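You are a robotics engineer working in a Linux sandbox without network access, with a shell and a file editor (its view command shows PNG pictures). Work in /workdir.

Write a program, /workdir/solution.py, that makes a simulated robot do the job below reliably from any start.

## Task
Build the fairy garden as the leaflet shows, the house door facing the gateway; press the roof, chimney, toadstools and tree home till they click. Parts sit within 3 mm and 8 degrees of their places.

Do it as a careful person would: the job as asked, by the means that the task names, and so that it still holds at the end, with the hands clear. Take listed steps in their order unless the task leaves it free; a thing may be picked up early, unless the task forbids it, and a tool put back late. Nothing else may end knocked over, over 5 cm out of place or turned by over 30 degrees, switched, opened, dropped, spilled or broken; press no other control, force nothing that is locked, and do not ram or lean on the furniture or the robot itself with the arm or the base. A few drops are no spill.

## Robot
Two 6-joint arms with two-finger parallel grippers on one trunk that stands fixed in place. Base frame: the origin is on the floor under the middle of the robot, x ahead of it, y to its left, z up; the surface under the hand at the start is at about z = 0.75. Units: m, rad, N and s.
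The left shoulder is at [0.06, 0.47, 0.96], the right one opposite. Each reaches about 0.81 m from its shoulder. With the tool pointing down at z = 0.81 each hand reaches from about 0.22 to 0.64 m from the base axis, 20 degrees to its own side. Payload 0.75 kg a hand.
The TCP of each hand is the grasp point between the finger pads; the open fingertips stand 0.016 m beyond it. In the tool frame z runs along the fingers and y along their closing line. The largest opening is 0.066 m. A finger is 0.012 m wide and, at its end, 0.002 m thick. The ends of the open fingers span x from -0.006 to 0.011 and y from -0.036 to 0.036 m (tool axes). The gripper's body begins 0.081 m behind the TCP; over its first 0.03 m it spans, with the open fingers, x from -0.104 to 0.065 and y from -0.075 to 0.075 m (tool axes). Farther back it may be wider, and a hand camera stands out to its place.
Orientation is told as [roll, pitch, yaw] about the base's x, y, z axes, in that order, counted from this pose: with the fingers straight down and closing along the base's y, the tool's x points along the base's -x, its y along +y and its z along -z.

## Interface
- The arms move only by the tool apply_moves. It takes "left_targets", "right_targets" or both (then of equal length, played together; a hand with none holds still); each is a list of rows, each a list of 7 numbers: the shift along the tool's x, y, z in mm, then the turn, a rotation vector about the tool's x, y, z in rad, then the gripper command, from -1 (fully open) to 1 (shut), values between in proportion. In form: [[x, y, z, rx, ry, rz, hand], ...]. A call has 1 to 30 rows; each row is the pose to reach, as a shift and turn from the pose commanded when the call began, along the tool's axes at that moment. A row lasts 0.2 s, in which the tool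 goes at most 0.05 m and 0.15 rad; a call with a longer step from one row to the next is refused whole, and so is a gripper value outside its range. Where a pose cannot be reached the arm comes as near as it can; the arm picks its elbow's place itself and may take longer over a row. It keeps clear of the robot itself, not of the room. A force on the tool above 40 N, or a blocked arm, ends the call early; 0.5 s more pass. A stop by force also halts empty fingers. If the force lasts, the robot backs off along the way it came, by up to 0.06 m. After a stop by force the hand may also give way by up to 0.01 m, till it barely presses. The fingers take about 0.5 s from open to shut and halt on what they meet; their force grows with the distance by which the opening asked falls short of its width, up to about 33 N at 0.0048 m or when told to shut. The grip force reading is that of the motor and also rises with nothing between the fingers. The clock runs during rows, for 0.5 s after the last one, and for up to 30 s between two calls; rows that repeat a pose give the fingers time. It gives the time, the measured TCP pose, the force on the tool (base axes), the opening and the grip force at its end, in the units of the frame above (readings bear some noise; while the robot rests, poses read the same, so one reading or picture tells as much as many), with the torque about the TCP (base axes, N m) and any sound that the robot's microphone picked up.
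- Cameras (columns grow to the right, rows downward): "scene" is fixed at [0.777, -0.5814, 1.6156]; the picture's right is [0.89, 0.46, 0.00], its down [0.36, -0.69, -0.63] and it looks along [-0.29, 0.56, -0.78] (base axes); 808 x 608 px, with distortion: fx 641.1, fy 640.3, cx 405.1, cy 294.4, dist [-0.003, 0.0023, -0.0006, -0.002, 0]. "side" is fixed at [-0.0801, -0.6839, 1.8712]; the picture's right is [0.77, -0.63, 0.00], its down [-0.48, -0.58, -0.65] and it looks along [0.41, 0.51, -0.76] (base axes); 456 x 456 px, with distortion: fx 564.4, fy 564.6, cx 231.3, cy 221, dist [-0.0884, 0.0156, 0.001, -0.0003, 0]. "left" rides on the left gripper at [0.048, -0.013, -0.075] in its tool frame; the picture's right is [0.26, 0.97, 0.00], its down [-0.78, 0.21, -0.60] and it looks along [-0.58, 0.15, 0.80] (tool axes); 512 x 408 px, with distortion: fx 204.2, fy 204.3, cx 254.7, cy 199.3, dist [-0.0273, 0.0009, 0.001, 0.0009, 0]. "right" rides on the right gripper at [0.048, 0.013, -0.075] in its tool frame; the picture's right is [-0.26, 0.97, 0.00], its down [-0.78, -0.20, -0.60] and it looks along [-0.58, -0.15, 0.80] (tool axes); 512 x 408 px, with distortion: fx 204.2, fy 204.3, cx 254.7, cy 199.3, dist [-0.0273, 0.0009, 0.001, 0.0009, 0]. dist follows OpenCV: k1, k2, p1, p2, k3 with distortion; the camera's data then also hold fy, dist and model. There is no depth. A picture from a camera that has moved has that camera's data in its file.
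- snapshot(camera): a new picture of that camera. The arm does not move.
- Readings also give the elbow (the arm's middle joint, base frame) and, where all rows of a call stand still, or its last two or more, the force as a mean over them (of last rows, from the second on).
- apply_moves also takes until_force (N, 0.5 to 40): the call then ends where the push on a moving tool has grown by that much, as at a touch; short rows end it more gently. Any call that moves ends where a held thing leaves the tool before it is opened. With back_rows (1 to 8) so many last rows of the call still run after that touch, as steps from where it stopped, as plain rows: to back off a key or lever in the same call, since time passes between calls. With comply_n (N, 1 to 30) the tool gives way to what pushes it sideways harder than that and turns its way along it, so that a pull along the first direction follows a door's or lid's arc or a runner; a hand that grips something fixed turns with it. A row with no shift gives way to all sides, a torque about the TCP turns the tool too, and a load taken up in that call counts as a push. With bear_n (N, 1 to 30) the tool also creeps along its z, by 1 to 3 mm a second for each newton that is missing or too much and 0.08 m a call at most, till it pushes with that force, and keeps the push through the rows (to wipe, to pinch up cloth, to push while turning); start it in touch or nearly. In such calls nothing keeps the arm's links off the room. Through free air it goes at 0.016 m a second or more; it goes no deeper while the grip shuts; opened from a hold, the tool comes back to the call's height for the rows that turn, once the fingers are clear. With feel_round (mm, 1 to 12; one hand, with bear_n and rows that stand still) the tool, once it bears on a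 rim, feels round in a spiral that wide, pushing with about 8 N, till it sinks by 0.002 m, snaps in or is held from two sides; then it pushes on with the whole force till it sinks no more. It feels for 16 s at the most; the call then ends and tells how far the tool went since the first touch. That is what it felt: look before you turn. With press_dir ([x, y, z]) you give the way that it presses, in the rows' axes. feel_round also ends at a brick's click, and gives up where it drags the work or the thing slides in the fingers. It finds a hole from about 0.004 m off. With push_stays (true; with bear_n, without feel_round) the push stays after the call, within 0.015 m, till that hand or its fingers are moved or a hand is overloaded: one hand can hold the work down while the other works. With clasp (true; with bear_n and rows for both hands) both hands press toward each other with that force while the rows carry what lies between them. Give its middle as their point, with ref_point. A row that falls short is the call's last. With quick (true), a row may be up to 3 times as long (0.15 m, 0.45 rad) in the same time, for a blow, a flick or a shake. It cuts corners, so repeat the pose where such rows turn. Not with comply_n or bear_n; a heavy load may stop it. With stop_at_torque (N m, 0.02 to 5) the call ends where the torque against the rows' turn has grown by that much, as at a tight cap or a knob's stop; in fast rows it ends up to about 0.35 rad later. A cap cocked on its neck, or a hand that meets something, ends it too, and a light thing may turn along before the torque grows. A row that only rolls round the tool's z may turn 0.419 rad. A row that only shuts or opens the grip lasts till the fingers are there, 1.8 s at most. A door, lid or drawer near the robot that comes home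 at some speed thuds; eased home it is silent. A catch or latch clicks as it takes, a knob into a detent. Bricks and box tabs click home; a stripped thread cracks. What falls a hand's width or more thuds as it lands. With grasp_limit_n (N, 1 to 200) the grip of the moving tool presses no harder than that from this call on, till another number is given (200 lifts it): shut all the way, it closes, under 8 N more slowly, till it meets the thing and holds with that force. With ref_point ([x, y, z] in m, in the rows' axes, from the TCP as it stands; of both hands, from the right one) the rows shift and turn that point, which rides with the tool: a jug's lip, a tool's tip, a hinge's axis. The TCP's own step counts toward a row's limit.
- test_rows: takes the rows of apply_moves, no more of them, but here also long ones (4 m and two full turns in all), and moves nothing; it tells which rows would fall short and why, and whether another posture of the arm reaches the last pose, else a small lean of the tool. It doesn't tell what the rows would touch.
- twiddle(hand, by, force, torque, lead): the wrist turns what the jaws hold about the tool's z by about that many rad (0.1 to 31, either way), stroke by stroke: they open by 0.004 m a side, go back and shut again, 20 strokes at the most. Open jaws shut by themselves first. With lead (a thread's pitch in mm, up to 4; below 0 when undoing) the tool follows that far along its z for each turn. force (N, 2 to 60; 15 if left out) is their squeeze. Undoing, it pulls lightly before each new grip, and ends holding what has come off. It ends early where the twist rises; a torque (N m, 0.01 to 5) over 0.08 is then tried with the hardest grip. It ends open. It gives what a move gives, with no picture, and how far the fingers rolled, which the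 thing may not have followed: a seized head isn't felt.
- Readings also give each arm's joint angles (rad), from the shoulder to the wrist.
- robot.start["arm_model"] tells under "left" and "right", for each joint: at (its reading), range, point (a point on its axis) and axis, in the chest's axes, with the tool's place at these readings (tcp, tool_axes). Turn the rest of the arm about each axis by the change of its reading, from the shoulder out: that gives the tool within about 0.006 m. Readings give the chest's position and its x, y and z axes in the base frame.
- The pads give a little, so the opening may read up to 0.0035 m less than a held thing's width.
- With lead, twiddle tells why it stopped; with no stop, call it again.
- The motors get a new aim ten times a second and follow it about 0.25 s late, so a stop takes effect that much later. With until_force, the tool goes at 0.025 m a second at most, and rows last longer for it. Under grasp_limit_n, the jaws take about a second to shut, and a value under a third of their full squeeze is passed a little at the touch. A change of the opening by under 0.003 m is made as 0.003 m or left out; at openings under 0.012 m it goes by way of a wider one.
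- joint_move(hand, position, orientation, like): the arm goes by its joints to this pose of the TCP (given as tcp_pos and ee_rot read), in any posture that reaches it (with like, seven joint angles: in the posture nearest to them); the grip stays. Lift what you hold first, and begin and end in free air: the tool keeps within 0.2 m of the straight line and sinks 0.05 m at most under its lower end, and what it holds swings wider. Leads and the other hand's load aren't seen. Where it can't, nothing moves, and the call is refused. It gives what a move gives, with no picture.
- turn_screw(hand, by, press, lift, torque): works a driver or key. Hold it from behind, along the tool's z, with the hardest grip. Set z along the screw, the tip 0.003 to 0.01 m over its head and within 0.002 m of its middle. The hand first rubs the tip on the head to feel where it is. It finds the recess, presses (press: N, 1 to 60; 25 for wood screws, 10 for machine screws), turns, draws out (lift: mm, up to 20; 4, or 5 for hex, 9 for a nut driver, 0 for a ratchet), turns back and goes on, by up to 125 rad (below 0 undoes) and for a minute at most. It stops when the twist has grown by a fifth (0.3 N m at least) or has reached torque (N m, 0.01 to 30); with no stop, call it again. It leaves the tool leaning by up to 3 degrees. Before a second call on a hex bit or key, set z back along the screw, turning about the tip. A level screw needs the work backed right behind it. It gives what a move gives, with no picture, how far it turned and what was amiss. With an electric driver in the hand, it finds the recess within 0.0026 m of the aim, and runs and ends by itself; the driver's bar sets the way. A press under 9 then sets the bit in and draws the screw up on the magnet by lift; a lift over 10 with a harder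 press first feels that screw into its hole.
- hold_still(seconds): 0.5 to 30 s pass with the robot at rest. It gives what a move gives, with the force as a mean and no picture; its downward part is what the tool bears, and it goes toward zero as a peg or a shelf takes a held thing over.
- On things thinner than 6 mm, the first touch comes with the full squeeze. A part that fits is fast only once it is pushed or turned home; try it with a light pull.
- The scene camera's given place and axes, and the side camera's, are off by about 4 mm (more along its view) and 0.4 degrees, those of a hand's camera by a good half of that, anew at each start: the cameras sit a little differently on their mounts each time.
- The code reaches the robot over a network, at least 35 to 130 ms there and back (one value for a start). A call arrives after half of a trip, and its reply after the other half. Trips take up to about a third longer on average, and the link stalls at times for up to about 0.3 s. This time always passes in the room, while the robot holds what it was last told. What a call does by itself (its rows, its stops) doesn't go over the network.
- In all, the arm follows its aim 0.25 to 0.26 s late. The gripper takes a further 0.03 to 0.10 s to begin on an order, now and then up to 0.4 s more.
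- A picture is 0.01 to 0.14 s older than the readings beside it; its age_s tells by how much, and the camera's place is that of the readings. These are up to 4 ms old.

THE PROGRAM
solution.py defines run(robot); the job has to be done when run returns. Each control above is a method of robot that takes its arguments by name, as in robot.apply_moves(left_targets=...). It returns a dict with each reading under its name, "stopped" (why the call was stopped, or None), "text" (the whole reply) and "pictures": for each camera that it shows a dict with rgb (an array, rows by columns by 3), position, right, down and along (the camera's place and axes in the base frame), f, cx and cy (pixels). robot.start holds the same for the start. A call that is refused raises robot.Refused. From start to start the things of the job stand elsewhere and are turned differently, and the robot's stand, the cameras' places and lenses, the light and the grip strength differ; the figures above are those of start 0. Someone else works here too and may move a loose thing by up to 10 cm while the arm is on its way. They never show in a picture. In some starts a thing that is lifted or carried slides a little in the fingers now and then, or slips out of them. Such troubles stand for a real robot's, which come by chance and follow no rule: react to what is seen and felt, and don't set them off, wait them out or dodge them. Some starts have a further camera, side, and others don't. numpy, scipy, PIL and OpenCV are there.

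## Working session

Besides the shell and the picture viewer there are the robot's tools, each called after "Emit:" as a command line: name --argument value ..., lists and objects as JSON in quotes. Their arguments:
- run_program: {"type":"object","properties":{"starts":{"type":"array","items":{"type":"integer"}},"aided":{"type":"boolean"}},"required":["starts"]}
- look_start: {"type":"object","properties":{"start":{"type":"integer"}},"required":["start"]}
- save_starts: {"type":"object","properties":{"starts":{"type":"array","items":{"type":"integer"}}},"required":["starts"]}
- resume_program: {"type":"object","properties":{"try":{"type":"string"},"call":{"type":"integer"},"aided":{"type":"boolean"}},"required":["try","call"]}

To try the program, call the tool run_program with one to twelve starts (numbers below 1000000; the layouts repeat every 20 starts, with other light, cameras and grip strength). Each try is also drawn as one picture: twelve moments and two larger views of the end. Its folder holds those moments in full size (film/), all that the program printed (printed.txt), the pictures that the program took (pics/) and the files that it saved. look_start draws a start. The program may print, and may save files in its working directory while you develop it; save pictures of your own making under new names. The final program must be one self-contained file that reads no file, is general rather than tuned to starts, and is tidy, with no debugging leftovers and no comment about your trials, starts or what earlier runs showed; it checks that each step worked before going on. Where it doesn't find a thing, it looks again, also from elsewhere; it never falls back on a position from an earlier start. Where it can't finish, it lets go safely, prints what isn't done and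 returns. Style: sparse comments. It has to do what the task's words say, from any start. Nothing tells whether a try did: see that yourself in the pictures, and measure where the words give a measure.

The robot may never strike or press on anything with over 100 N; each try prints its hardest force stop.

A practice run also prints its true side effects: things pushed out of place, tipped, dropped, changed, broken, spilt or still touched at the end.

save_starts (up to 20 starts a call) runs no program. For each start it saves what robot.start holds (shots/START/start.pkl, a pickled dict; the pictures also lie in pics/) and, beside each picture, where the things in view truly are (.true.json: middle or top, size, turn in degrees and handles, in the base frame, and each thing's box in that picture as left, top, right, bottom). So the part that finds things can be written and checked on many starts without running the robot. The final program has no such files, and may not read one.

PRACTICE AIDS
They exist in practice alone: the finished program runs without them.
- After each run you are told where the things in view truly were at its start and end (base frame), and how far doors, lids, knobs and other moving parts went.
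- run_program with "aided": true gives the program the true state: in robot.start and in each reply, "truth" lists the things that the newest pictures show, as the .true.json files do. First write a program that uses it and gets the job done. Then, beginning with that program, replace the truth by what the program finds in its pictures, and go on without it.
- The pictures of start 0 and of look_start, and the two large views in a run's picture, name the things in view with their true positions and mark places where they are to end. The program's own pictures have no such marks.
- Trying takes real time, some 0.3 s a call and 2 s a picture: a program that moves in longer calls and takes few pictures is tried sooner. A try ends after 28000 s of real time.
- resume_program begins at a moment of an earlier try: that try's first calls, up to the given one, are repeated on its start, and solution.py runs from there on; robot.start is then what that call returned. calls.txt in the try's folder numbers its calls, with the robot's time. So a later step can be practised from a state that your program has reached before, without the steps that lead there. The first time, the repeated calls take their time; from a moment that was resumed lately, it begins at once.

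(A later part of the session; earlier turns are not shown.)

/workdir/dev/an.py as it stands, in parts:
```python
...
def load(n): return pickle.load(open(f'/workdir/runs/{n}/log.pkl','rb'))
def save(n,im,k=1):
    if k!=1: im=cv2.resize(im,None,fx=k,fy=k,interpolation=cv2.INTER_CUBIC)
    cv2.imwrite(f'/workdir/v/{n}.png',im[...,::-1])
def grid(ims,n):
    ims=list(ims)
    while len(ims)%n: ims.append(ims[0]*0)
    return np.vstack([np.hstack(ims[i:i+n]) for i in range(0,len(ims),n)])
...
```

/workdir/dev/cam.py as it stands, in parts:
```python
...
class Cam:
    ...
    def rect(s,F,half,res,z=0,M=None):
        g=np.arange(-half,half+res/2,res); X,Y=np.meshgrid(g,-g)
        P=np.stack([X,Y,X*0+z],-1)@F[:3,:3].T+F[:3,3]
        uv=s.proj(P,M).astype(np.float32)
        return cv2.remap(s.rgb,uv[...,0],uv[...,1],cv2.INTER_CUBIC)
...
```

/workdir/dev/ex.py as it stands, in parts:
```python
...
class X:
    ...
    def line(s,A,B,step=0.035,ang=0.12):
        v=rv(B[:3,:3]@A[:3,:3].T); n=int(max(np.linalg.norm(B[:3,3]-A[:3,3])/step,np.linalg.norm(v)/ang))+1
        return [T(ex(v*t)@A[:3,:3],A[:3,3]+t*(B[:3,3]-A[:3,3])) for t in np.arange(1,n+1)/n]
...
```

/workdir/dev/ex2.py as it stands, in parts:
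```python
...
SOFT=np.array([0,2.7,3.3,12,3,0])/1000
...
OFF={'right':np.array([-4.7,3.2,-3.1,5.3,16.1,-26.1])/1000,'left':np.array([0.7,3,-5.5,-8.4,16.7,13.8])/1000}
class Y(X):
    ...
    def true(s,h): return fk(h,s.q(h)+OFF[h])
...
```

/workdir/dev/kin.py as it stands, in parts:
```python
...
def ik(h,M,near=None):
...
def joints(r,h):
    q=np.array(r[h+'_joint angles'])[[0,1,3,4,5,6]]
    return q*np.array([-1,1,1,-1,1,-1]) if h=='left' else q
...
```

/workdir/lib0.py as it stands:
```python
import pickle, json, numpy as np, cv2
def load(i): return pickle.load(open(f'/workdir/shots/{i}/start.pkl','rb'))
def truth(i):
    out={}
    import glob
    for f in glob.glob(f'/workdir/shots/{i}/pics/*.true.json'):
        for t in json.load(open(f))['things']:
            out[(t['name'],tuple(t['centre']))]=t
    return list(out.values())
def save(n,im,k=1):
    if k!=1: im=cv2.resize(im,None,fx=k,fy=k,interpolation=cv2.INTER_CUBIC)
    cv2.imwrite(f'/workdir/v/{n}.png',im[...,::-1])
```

Emit:
run_program --starts '[0]' --aided true

```text
start 0: the program ran to its end; ended at 209 s after 141 calls; force stops 0; side effects: none; picture: runs/006_start0/film.png
truly, at the start (base frame, m): garden saucer middle [0.539, 0.013, 0.767], turned -94.0 degrees; pot house middle [0.506, -0.404, 0.777], turned -88.0 degrees; round stepping stone middle [0.436, -0.342, 0.758], turned 97.0 degrees; square stepping stone middle [0.556, -0.168, 0.758], turned -123.0 degrees; three-sided stepping stone middle [0.507, -0.161, 0.758], turned 79.0 degrees; little flower pot middle [0.708, -0.285, 0.769], turned 154.0 degrees; fence panel middle [0.422, 0.335, 0.78], turned -93.0 degrees; fence panel middle [0.467, 0.333, 0.78], turned -93.0 degrees; fence panel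 middle [0.512, 0.331, 0.78], turned -93.0 degrees; garden gateway middle [0.557, 0.329, 0.798], turned -93.0 degrees; house roof middle [0.426, -0.239, 0.768], turned 21.0 degrees; chimney middle [0.354, 0.378, 0.756], turned 162.0 degrees; tall stalk middle [0.626, 0.196, 0.757], turned 53.0 degrees; red toadstool cap middle [0.358, -0.066, 0.76], turned -125.0 degrees; short stalk middle [0.628, 0.397, 0.757], turned -4.0 degrees; orange toadstool cap middle [0.268, -0.263, 0.759], turned -140.0 degrees
truly, at the end (base frame, m): garden saucer middle [0.452, 0.033, 0.767], turned -87.0 degrees; pot house middle [0.509, -0.401, 0.777], turned -95.0 degrees; round stepping stone middle [0.436, -0.342, 0.758], turned 97.0 degrees; square stepping stone middle [0.556, -0.168, 0.758], turned -123.0 degrees; three-sided stepping stone middle [0.507, -0.154, 0.758], turned 79.0 degrees; little flower pot middle [0.708, -0.283, 0.769], turned 154.0 degrees; fence panel middle [0.422, 0.335, 0.78], turned -93.0 degrees; fence panel middle [0.467, 0.333, 0.78], turned -93.0 degrees; fence panel middle [0.512, 0.331, 0.78], turned -93.0 degrees; garden gateway middle [0.557, 0.329, 0.798], turned -93.0 degrees; house roof middle [0.426, -0.239, 0.768], turned 21.0 degrees; chimney middle [0.354, 0.378, 0.756], turned 162.0 degrees; tall stalk middle [0.626, 0.196, 0.757], turned 53.0 degrees; red toadstool cap middle [0.358, -0.066, 0.76], turned -125.0 degrees; short stalk middle [0.628, 0.397, 0.757], turned -4.0 degrees; orange toadstool cap middle [0.268, -0.265, 0.759], turned -144.0 degrees
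orange toadstool cap 0.25 0.0293 13.0 [-0.55039478  0.25075655  0.46183268]
pot house 0.25 0.0458 14.9 [ 0.48299375 -0.02695675 -0.34478516]
little flower pot 0.44999999999999996 0.0273 13.3 [-1.32932554 -0.53784952 -3.00019159]
three-sided stepping stone 0.25 0.0238 12.4 [0.90795821 0.66754165 0.722459  ]
clock: 194.7
left_tcp_pos: [0.4362, 0.0735, 0.7967]
left_ee_rot: [0.018, 0.002, -2.1]
left_wrist_force: [-4.9, 2.9, 8.0]
left_mean force: [-3.92, 3.36, 8.56]
left_moment: [0.1, -0.03, 0.07]
left_width: 0.0067
left_grasp_force: 32.8
left_joint angles: [0.815, 0.859, 0.0, 1.105, -0.009, 1.161, -1.283]
left_elbow: [0.2431, 0.277, 1.111]
right_tcp_pos: [0.331, -0.2974, 0.951]
right_ee_rot: [-0.002, -0.221, 0.543]
right_wrist_force: [0.0, -0.1, -0.4]
right_mean force: [-0.08, -0.09, 0.15]
right_moment: [0.03, 0.02, 0.0]
right_width: 0.0655
right_grasp_force: 0.0
right_joint angles: [0.571, -0.188, 0.0, 2.169, -0.009, 0.939, 0.031]
right_elbow: [0.0619, -0.469, 1.2659]
left joints allow a turn about the tool's z of: [1.745, -4.189]
chest position: [-0.0004, 0.0001, 0.9601]
chest axes: [[1.0, 0.0, 0.0002], [0.0, 1.0, 0.0], [-0.0002, 0.0, 1.0]]
[14.32090556  0.18588647  9.2634223 ] [12.4, -8.3, 0.0] 0.0067
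[18.5034633   4.00577847  9.66531255] [12.5, -6.5, -0.4] 0.0067
[20.3770843   7.116376    9.38449409] [12.2, -4.9, 0.7] 0.0067
[23.34033656  8.14142833  9.59858539] [10.7, -2.8, 1.5] 0.0067
[23.6137931   7.20367119  9.51120809] [10.2, -1.0, 4.1] 0.007
[21.79227692  6.8466012   9.4194959 ] [8.9, -1.7, 3.3] 0.0072
140 left hand out of reach, approached as far as the arm can row 1 (row 1: the arm can't take that pose from this posture; short by 0.0 m and 0.052 rad)
```

```bash
cd /workdir/dev; python3 - <<'E'
from an import *
st,log=load('006_start0')
S=[e for e in log if e['name']=='snapshot']
im=lambda e:e['r']['pictures'][e['k']['camera']]['rgb'][::-1,::-1]
def cr(e,c=(256,230),w=85,k=2.25):
    a=im(e)[c[1]-w:c[1]+w,c[0]-w:c[0]+w]; a=(255*(a/255)**0.75).astype(np.uint8); return cv2.resize(a,None,fx=k,fy=k,interpolation=cv2.INTER_CUBIC)
save('a',grid([cr(S[i*5+j],(305,165) if j==4 else (256,232)) for i in range(4) for j in (0,1,3,4)],4))
save('b',grid([im(e) for e in S[20:32]],3))
E
```

```text
(no output)
```

View /workdir/v/a.png

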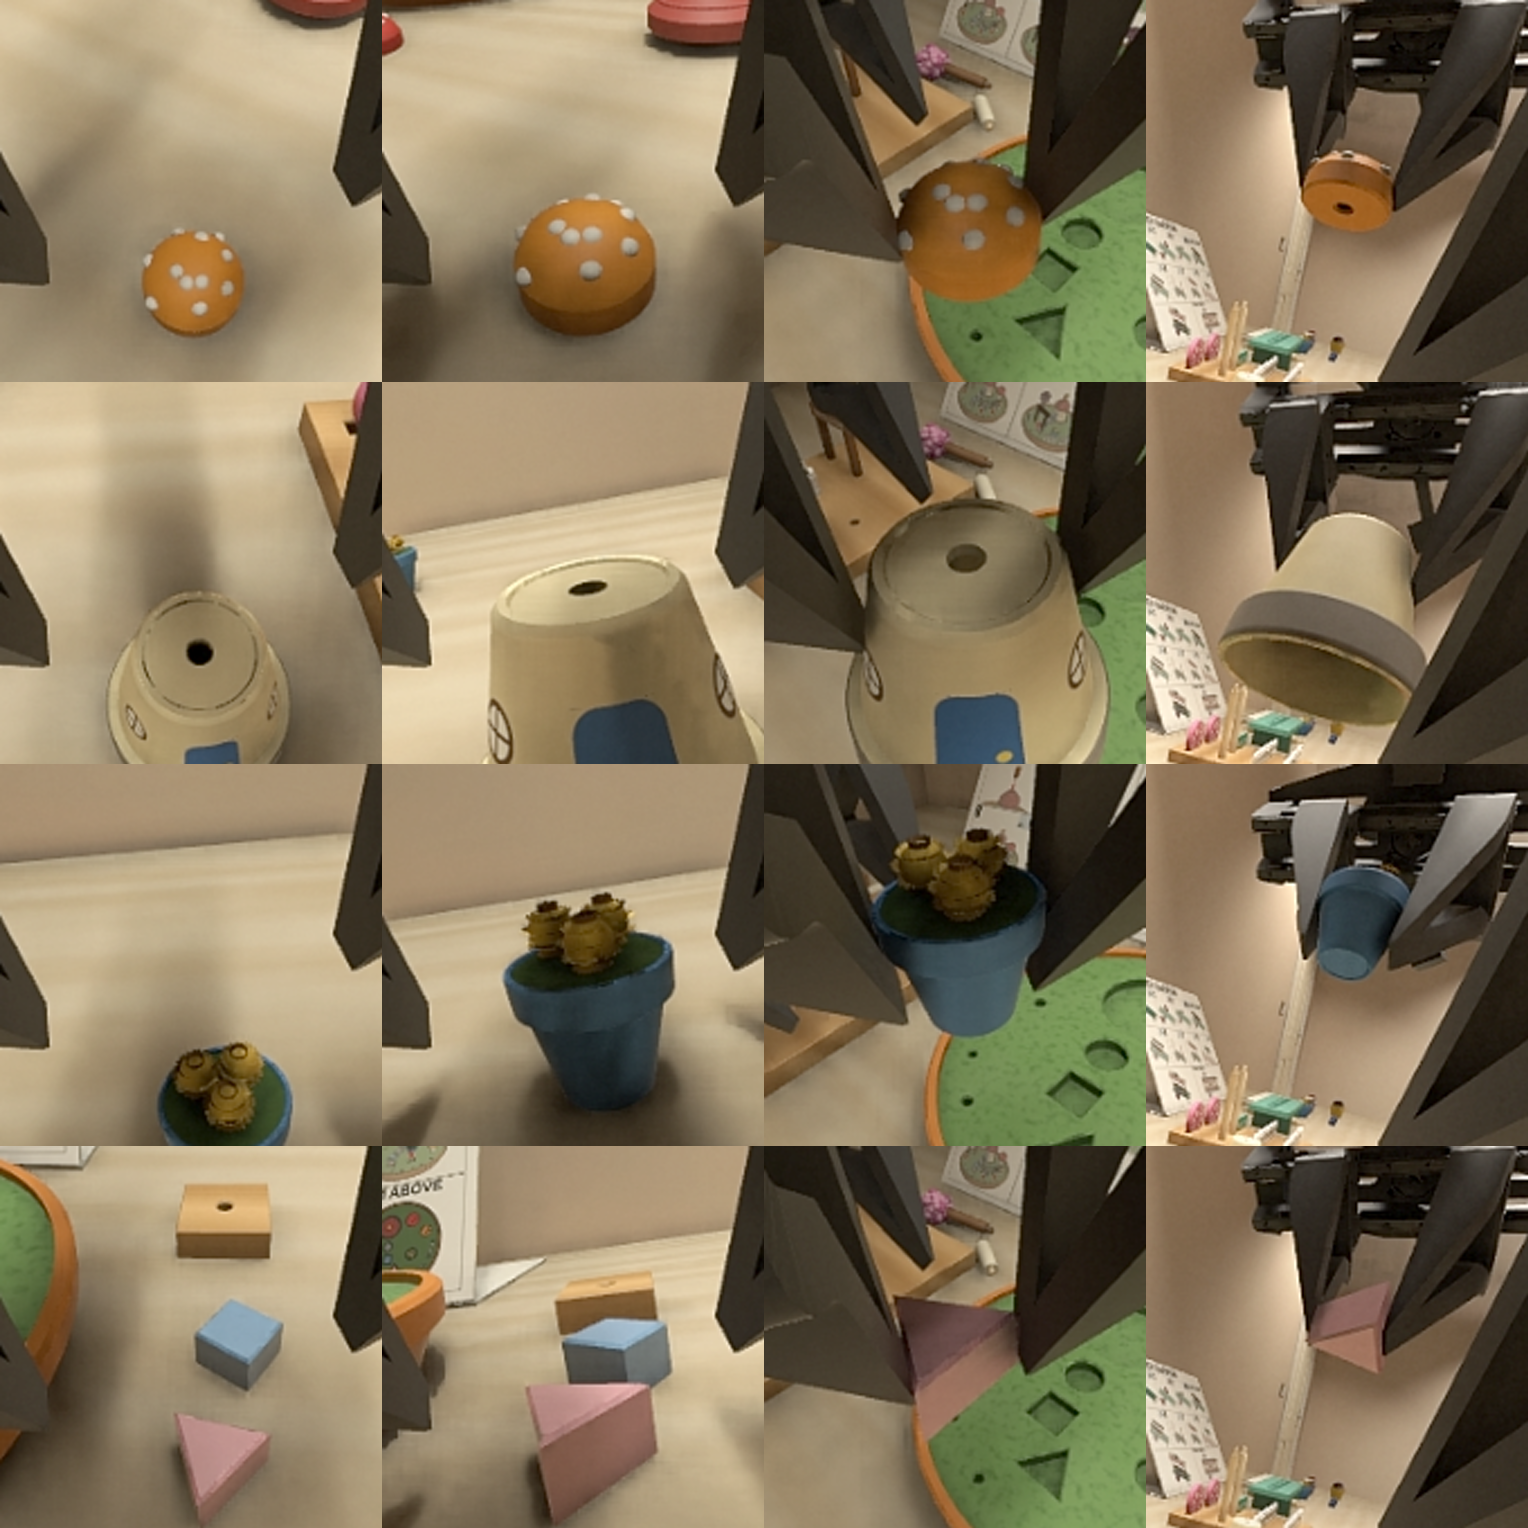

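View /workdir/v/b.png

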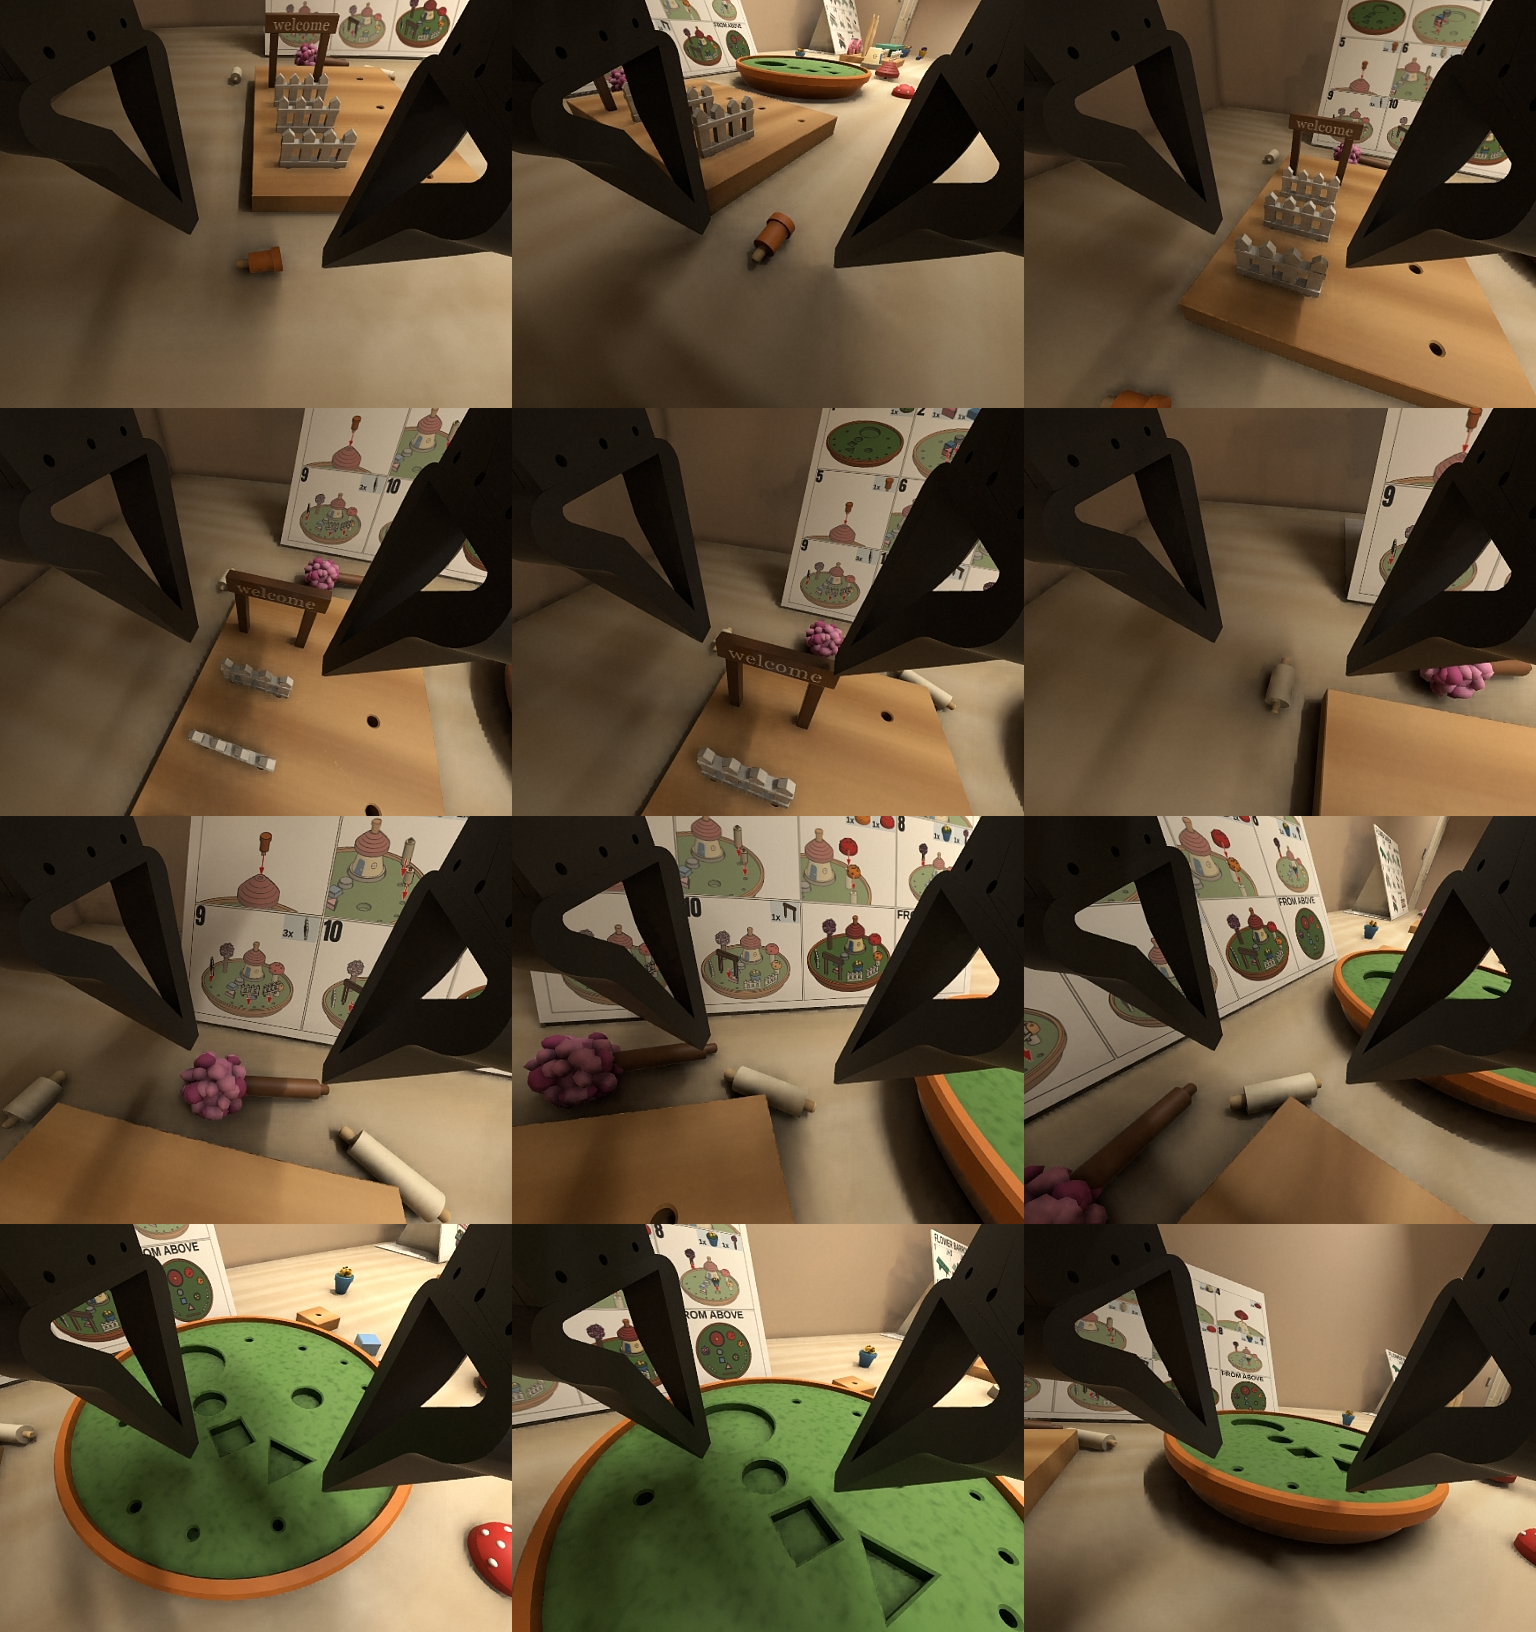

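```bash
cd /workdir
cd dev; python3 - <<'E'
from an import *
st,log=load('006_start0')
S=[e for e in log if e['name']=='snapshot']
im=lambda e:e['r']['pictures'][e['k']['camera']]['rgb'][::-1,::-1]
def cr(e,c,w=48,k=4,g=0.7):
    a=np.pad(im(e),((99,99),(99,99),(0,0)))[99+c[1]-w:99+c[1]+w,99+c[0]-w:99+c[0]+w].astype(float); a=(255*(a/a.max())**g).astype(np.uint8); return cv2.resize(a,None,fx=k,fy=k,interpolation=cv2.INTER_CUBIC)
save('a',grid([cr(S[20],(260,262),24,8),cr(S[21],(260,240),32,6),cr(S[20],(316,140)),cr(S[22],(258,262)),
 cr(S[25],(256,277),32,6),cr(S[27],(258,275)),cr(S[28],(252,275)),cr(S[26],(385,355),64,3),
 cr(S[26],(255,272),96,2),cr(S[24],(262,270),64,3),cr(S[30],(475,365)),cr(S[30],(295,305)),
 cr(S[29],(160,325),64,3),cr(S[31],(180,260),64,3),cr(S[30],(100,290),64,3),cr(S[33],(256,240),96,2)],4))
E
```

```text
(no output)
```

View /workdir/v/a.png

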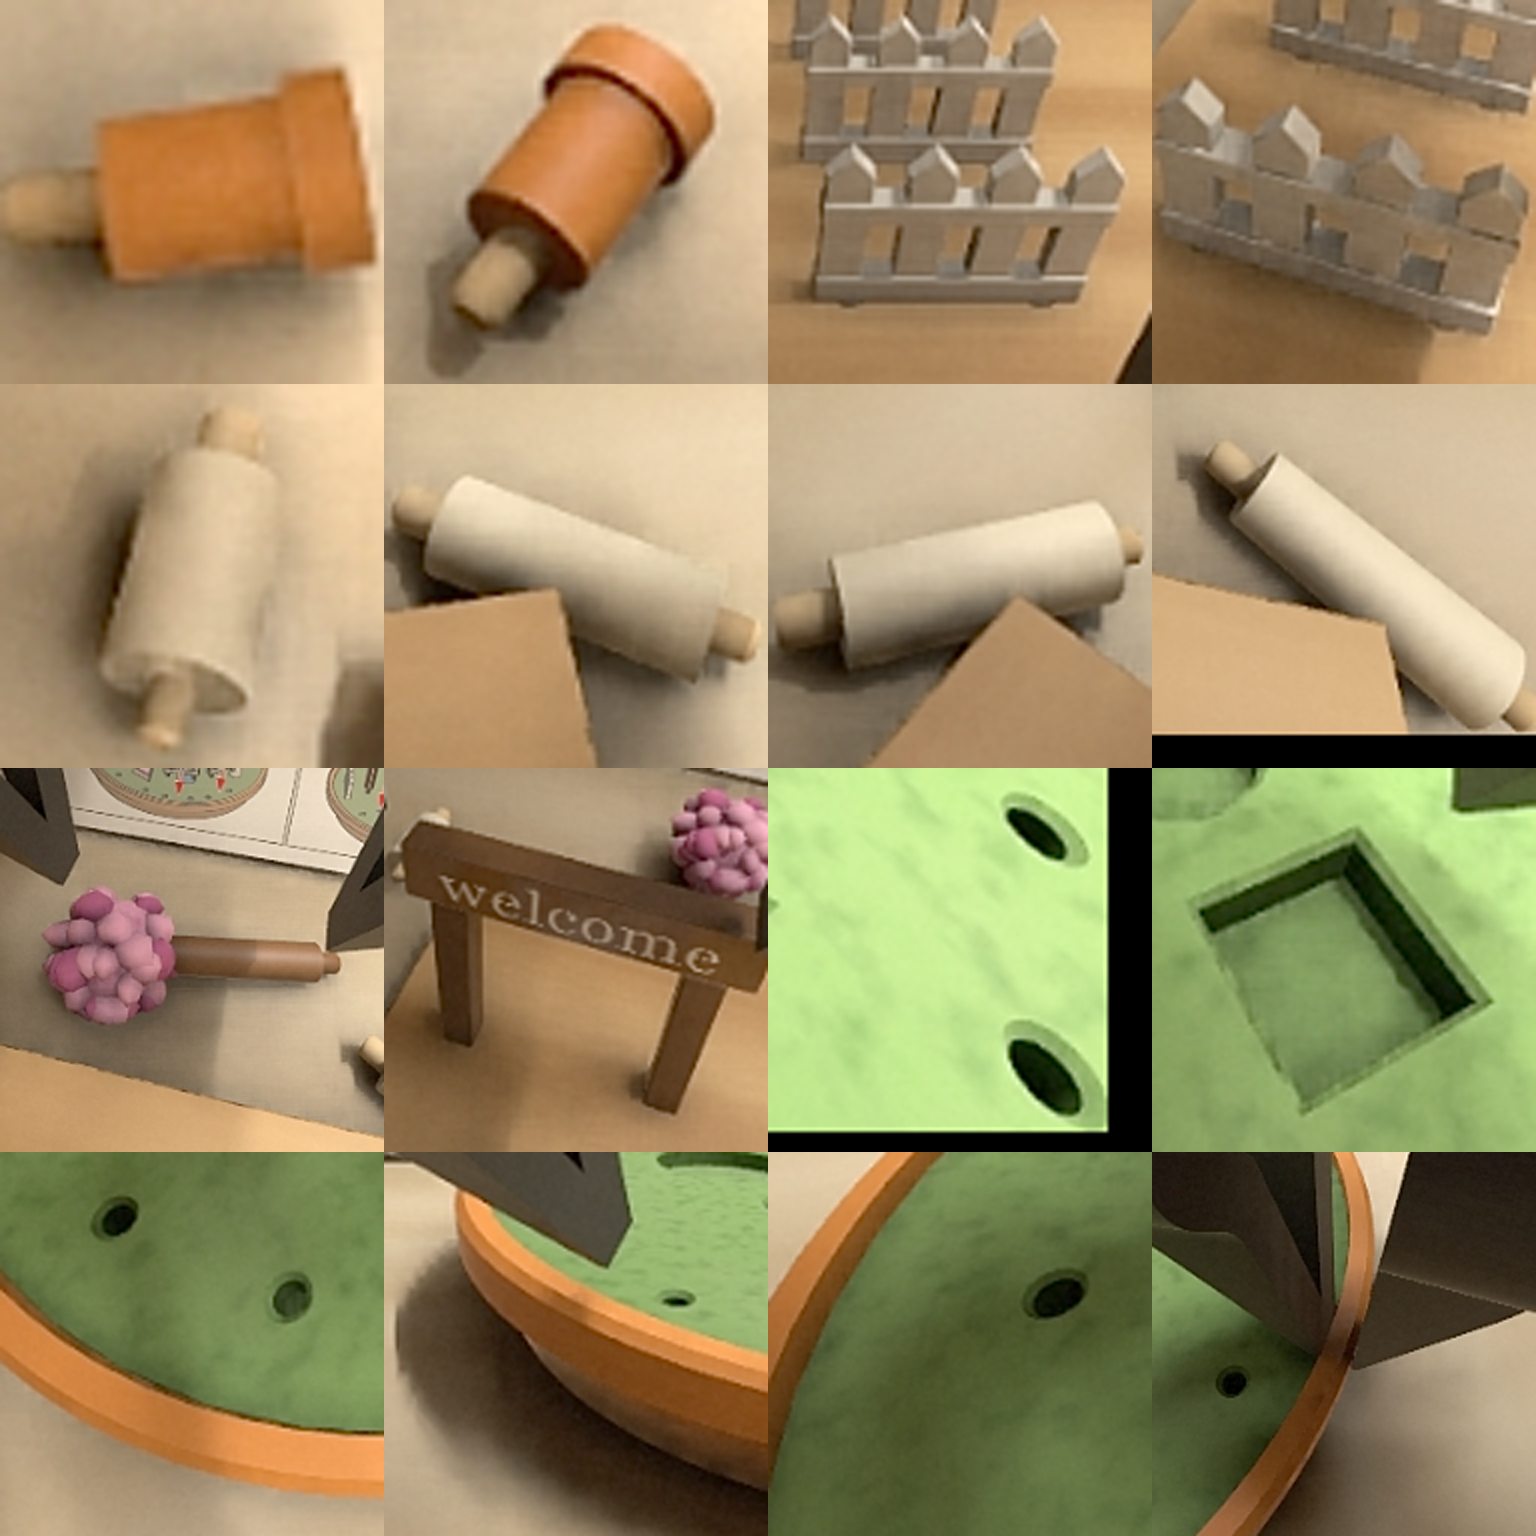

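```bash
cd /workdir/dev; python3 - <<'E'
from cam import *
from collections import defaultdict
np.set_printoptions(precision=2)
def feat(rgb):
    l=np.log(rgb.astype(np.float32)+4); return np.stack([l.mean(-1),l[...,0]-l[...,1],l[...,2]-l[...,1]],-1)
D=defaultdict(list); ims=[]; ch=[]
for i in range(20):
    s=lib0.load(i)
    for cn,p in s['pictures'].items():
        F=feat(p['rgb']); th=json=None
        import json
        for t in json.load(open(f'/workdir/shots/{i}/pics/000_{cn}.true.json'))['things']:
            l,tp,r,b=t['box']
            if min(l,tp)<12 or r>F.shape[1]-12 or b>F.shape[0]-12 or r-l<7: continue
            cx,cy=(l+r)//2,(tp+b)//2; w=max(1,min(r-l,b-tp)//5)
            a=np.median(F[cy-w:cy+w+1,cx-w:cx+w+1].reshape(-1,3),0)
            ring=np.ones((b-tp+24,r-l+24),bool); ring[6:-6,6:-6]=0
            g=np.median(F[tp-12:b+12,l-12:r+12][ring],0)
            D[t['name']].append(a-g); 
            if 'round' in t['name']: D['table'].append(g)
    c=Cam(s['pictures']['scene'])
    if i in(0,1,3,4,10,13,16,18):
        im=c.rect(T(rz(-np.pi/2),[0.55,0,0.75]),0.7,0.002)[130:560]
        for y in np.arange(-0.6,0.7,0.2): cv2.line(im,(int(350-y/0.002),0),(int(350-y/0.002),600),(0,0,255))
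        for x in np.arange(0.2,1,0.1): cv2.line(im,(0,int(220-(x-0.55)/0.002)),(800,int(220-(x-0.55)/0.002)),(0,0,255))
        ims.append(im)
for n,l in D.items():
    l=np.array(l); print(n.ljust(28),len(l),np.percentile(l,10,0),np.median(l,0),np.percentile(l,90,0))
save('a',grid(ims,2))
E
```

```text
Traceback (most recent call last):
  File "<stdin>", line 13, in <module>
KeyError: 'box'
```

View /workdir/v/a.png

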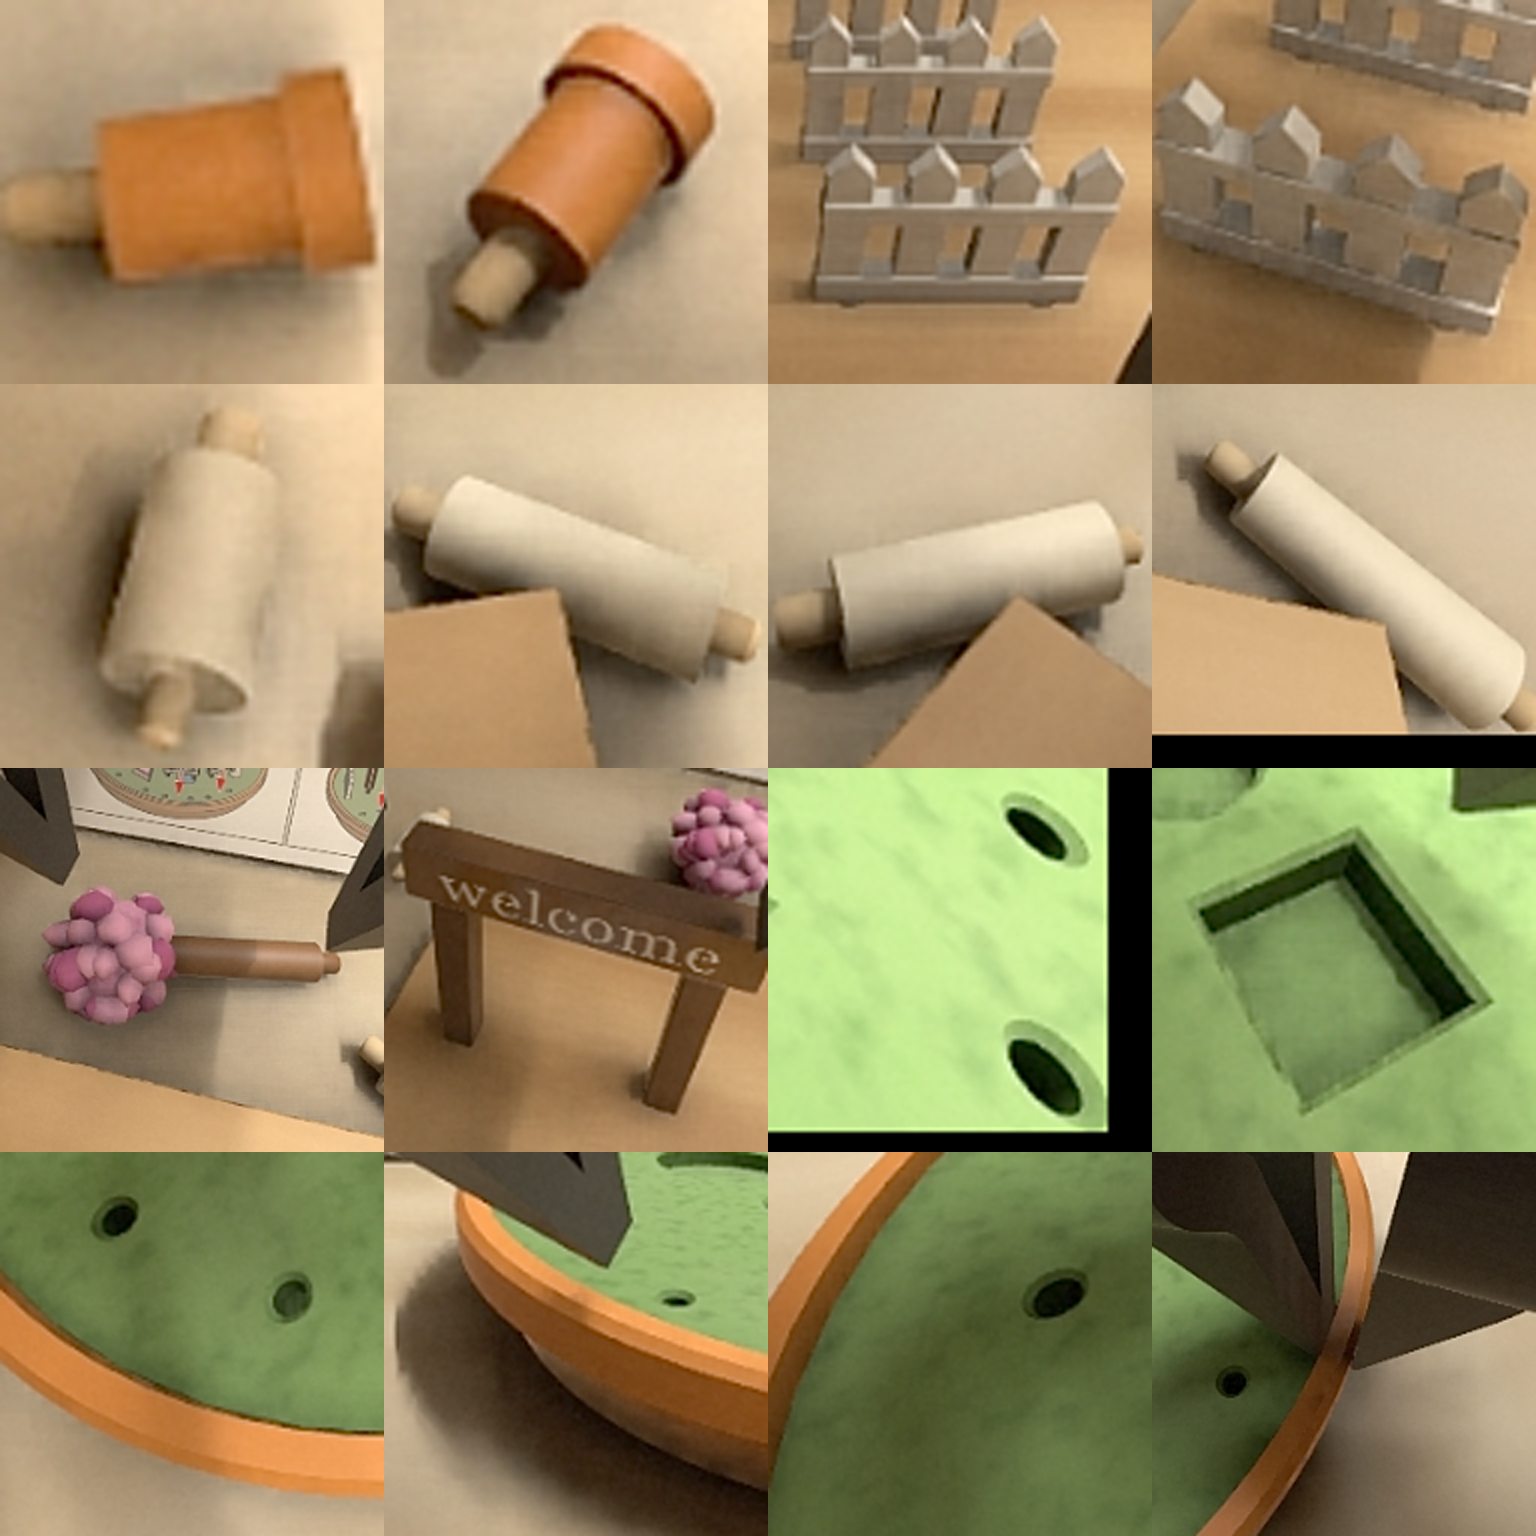

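```bash
cd /workdir/dev; python3 - <<'E'
from cam import *
import json
from collections import defaultdict
np.set_printoptions(precision=2)
def feat(rgb):
    l=np.log(rgb.astype(np.float32)+4); return np.stack([l.mean(-1),l[...,0]-l[...,1],l[...,2]-l[...,1]],-1)
D=defaultdict(list); ims=[]; ch=[]
for i in range(20):
    s=lib0.load(i)
    for cn,p in s['pictures'].items():
        F=feat(p['rgb'])
        for t in json.load(open(f'/workdir/shots/{i}/pics/000_{cn}.true.json'))['things']:
            if 'box' not in t: continue
            l,tp,r,b=t['box']
            if min(l,tp)<12 or r>F.shape[1]-12 or b>F.shape[0]-12 or r-l<7: continue
            cx,cy=(l+r)//2,(tp+b)//2; w=max(1,min(r-l,b-tp)//5)
            a=np.median(F[cy-w:cy+w+1,cx-w:cx+w+1].reshape(-1,3),0)
            ring=np.ones((b-tp+24,r-l+24),bool); ring[6:-6,6:-6]=0
            g=np.median(F[tp-12:b+12,l-12:r+12][ring],0)
            D[t['name']].append(a-g); 
            if 'round' in t['name']: D['table'].append(g)
    c=Cam(s['pictures']['scene'])
    if i in(1,3,4,10,16,18):
        im=c.rect(T(rz(-np.pi/2),[0.55,0,0.75]),0.7,0.002)[130:560].copy()
        for y in np.arange(-0.6,0.7,0.2): cv2.line(im,(int(350-y/0.002),0),(int(350-y/0.002),600),(0,0,255))
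        for x in np.arange(0.2,1,0.1): cv2.line(im,(0,int(220-(x-0.55)/0.002)),(800,int(220-(x-0.55)/0.002)),(0,0,255))
        ims.append(im)
for n,l in D.items():
    l=np.array(l); print(n.ljust(28),len(l),np.percentile(l,10,0),np.median(l,0),np.percentile(l,90,0))
save('a',grid(ims,2))
E
```

```text
garden saucer                71 [-1.26 -0.41 -0.42] [-0.4  -0.4  -0.39] [-0.23  0.04 -0.01]
pot house                    59 [-0.3  -0.06 -0.17] [-0.05  0.01 -0.11] [ 0.15  0.06 -0.  ]
round stepping stone         55 [-0.04 -0.11  0.16] [ 0.01 -0.1   0.18] [ 0.12 -0.04  0.2 ]
table                        55 [ 5.05  0.07 -0.25] [ 5.27  0.12 -0.23] [ 5.43  0.16 -0.19]
square stepping stone        60 [-0.06 -0.35  0.26] [-0.01 -0.3   0.36] [ 0.15 -0.19  0.39]
three-sided stepping stone   62 [-0.19  0.01  0.13] [0.1  0.14 0.21] [0.2  0.23 0.24]
little flower pot            61 [-0.86 -0.28 -0.68] [-0.6   0.01 -0.54] [-0.4   0.11 -0.13]
fence panel                  145 [-0.17 -0.19  0.1 ] [ 0.03 -0.14  0.24] [ 0.29 -0.04  0.31]
garden gateway               56 [-0.64  0.07 -0.25] [-0.22  0.15 -0.2 ] [-0.11  0.2  -0.1 ]
house roof                   62 [-0.66  0.6   0.05] [-0.56  0.69  0.07] [-0.37  0.73  0.1 ]
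chimney                      58 [-0.54  0.31 -0.59] [-0.35  0.39 -0.42] [-0.19  0.44 -0.3 ]
tall stalk                   60 [ 0.16 -0.1   0.04] [ 0.3  -0.06  0.07] [ 0.55 -0.03  0.12]
red toadstool cap            62 [-0.52  0.63  0.07] [-0.44  0.77  0.1 ] [-0.38  0.87  0.12]
short stalk                  56 [ 0.2  -0.13  0.06] [ 0.36 -0.07  0.08] [ 0.51 -0.05  0.16]
orange toadstool cap         56 [-0.23  0.09 -0.49] [-0.15  0.17 -0.29] [-0.08  0.29 -0.19]
```

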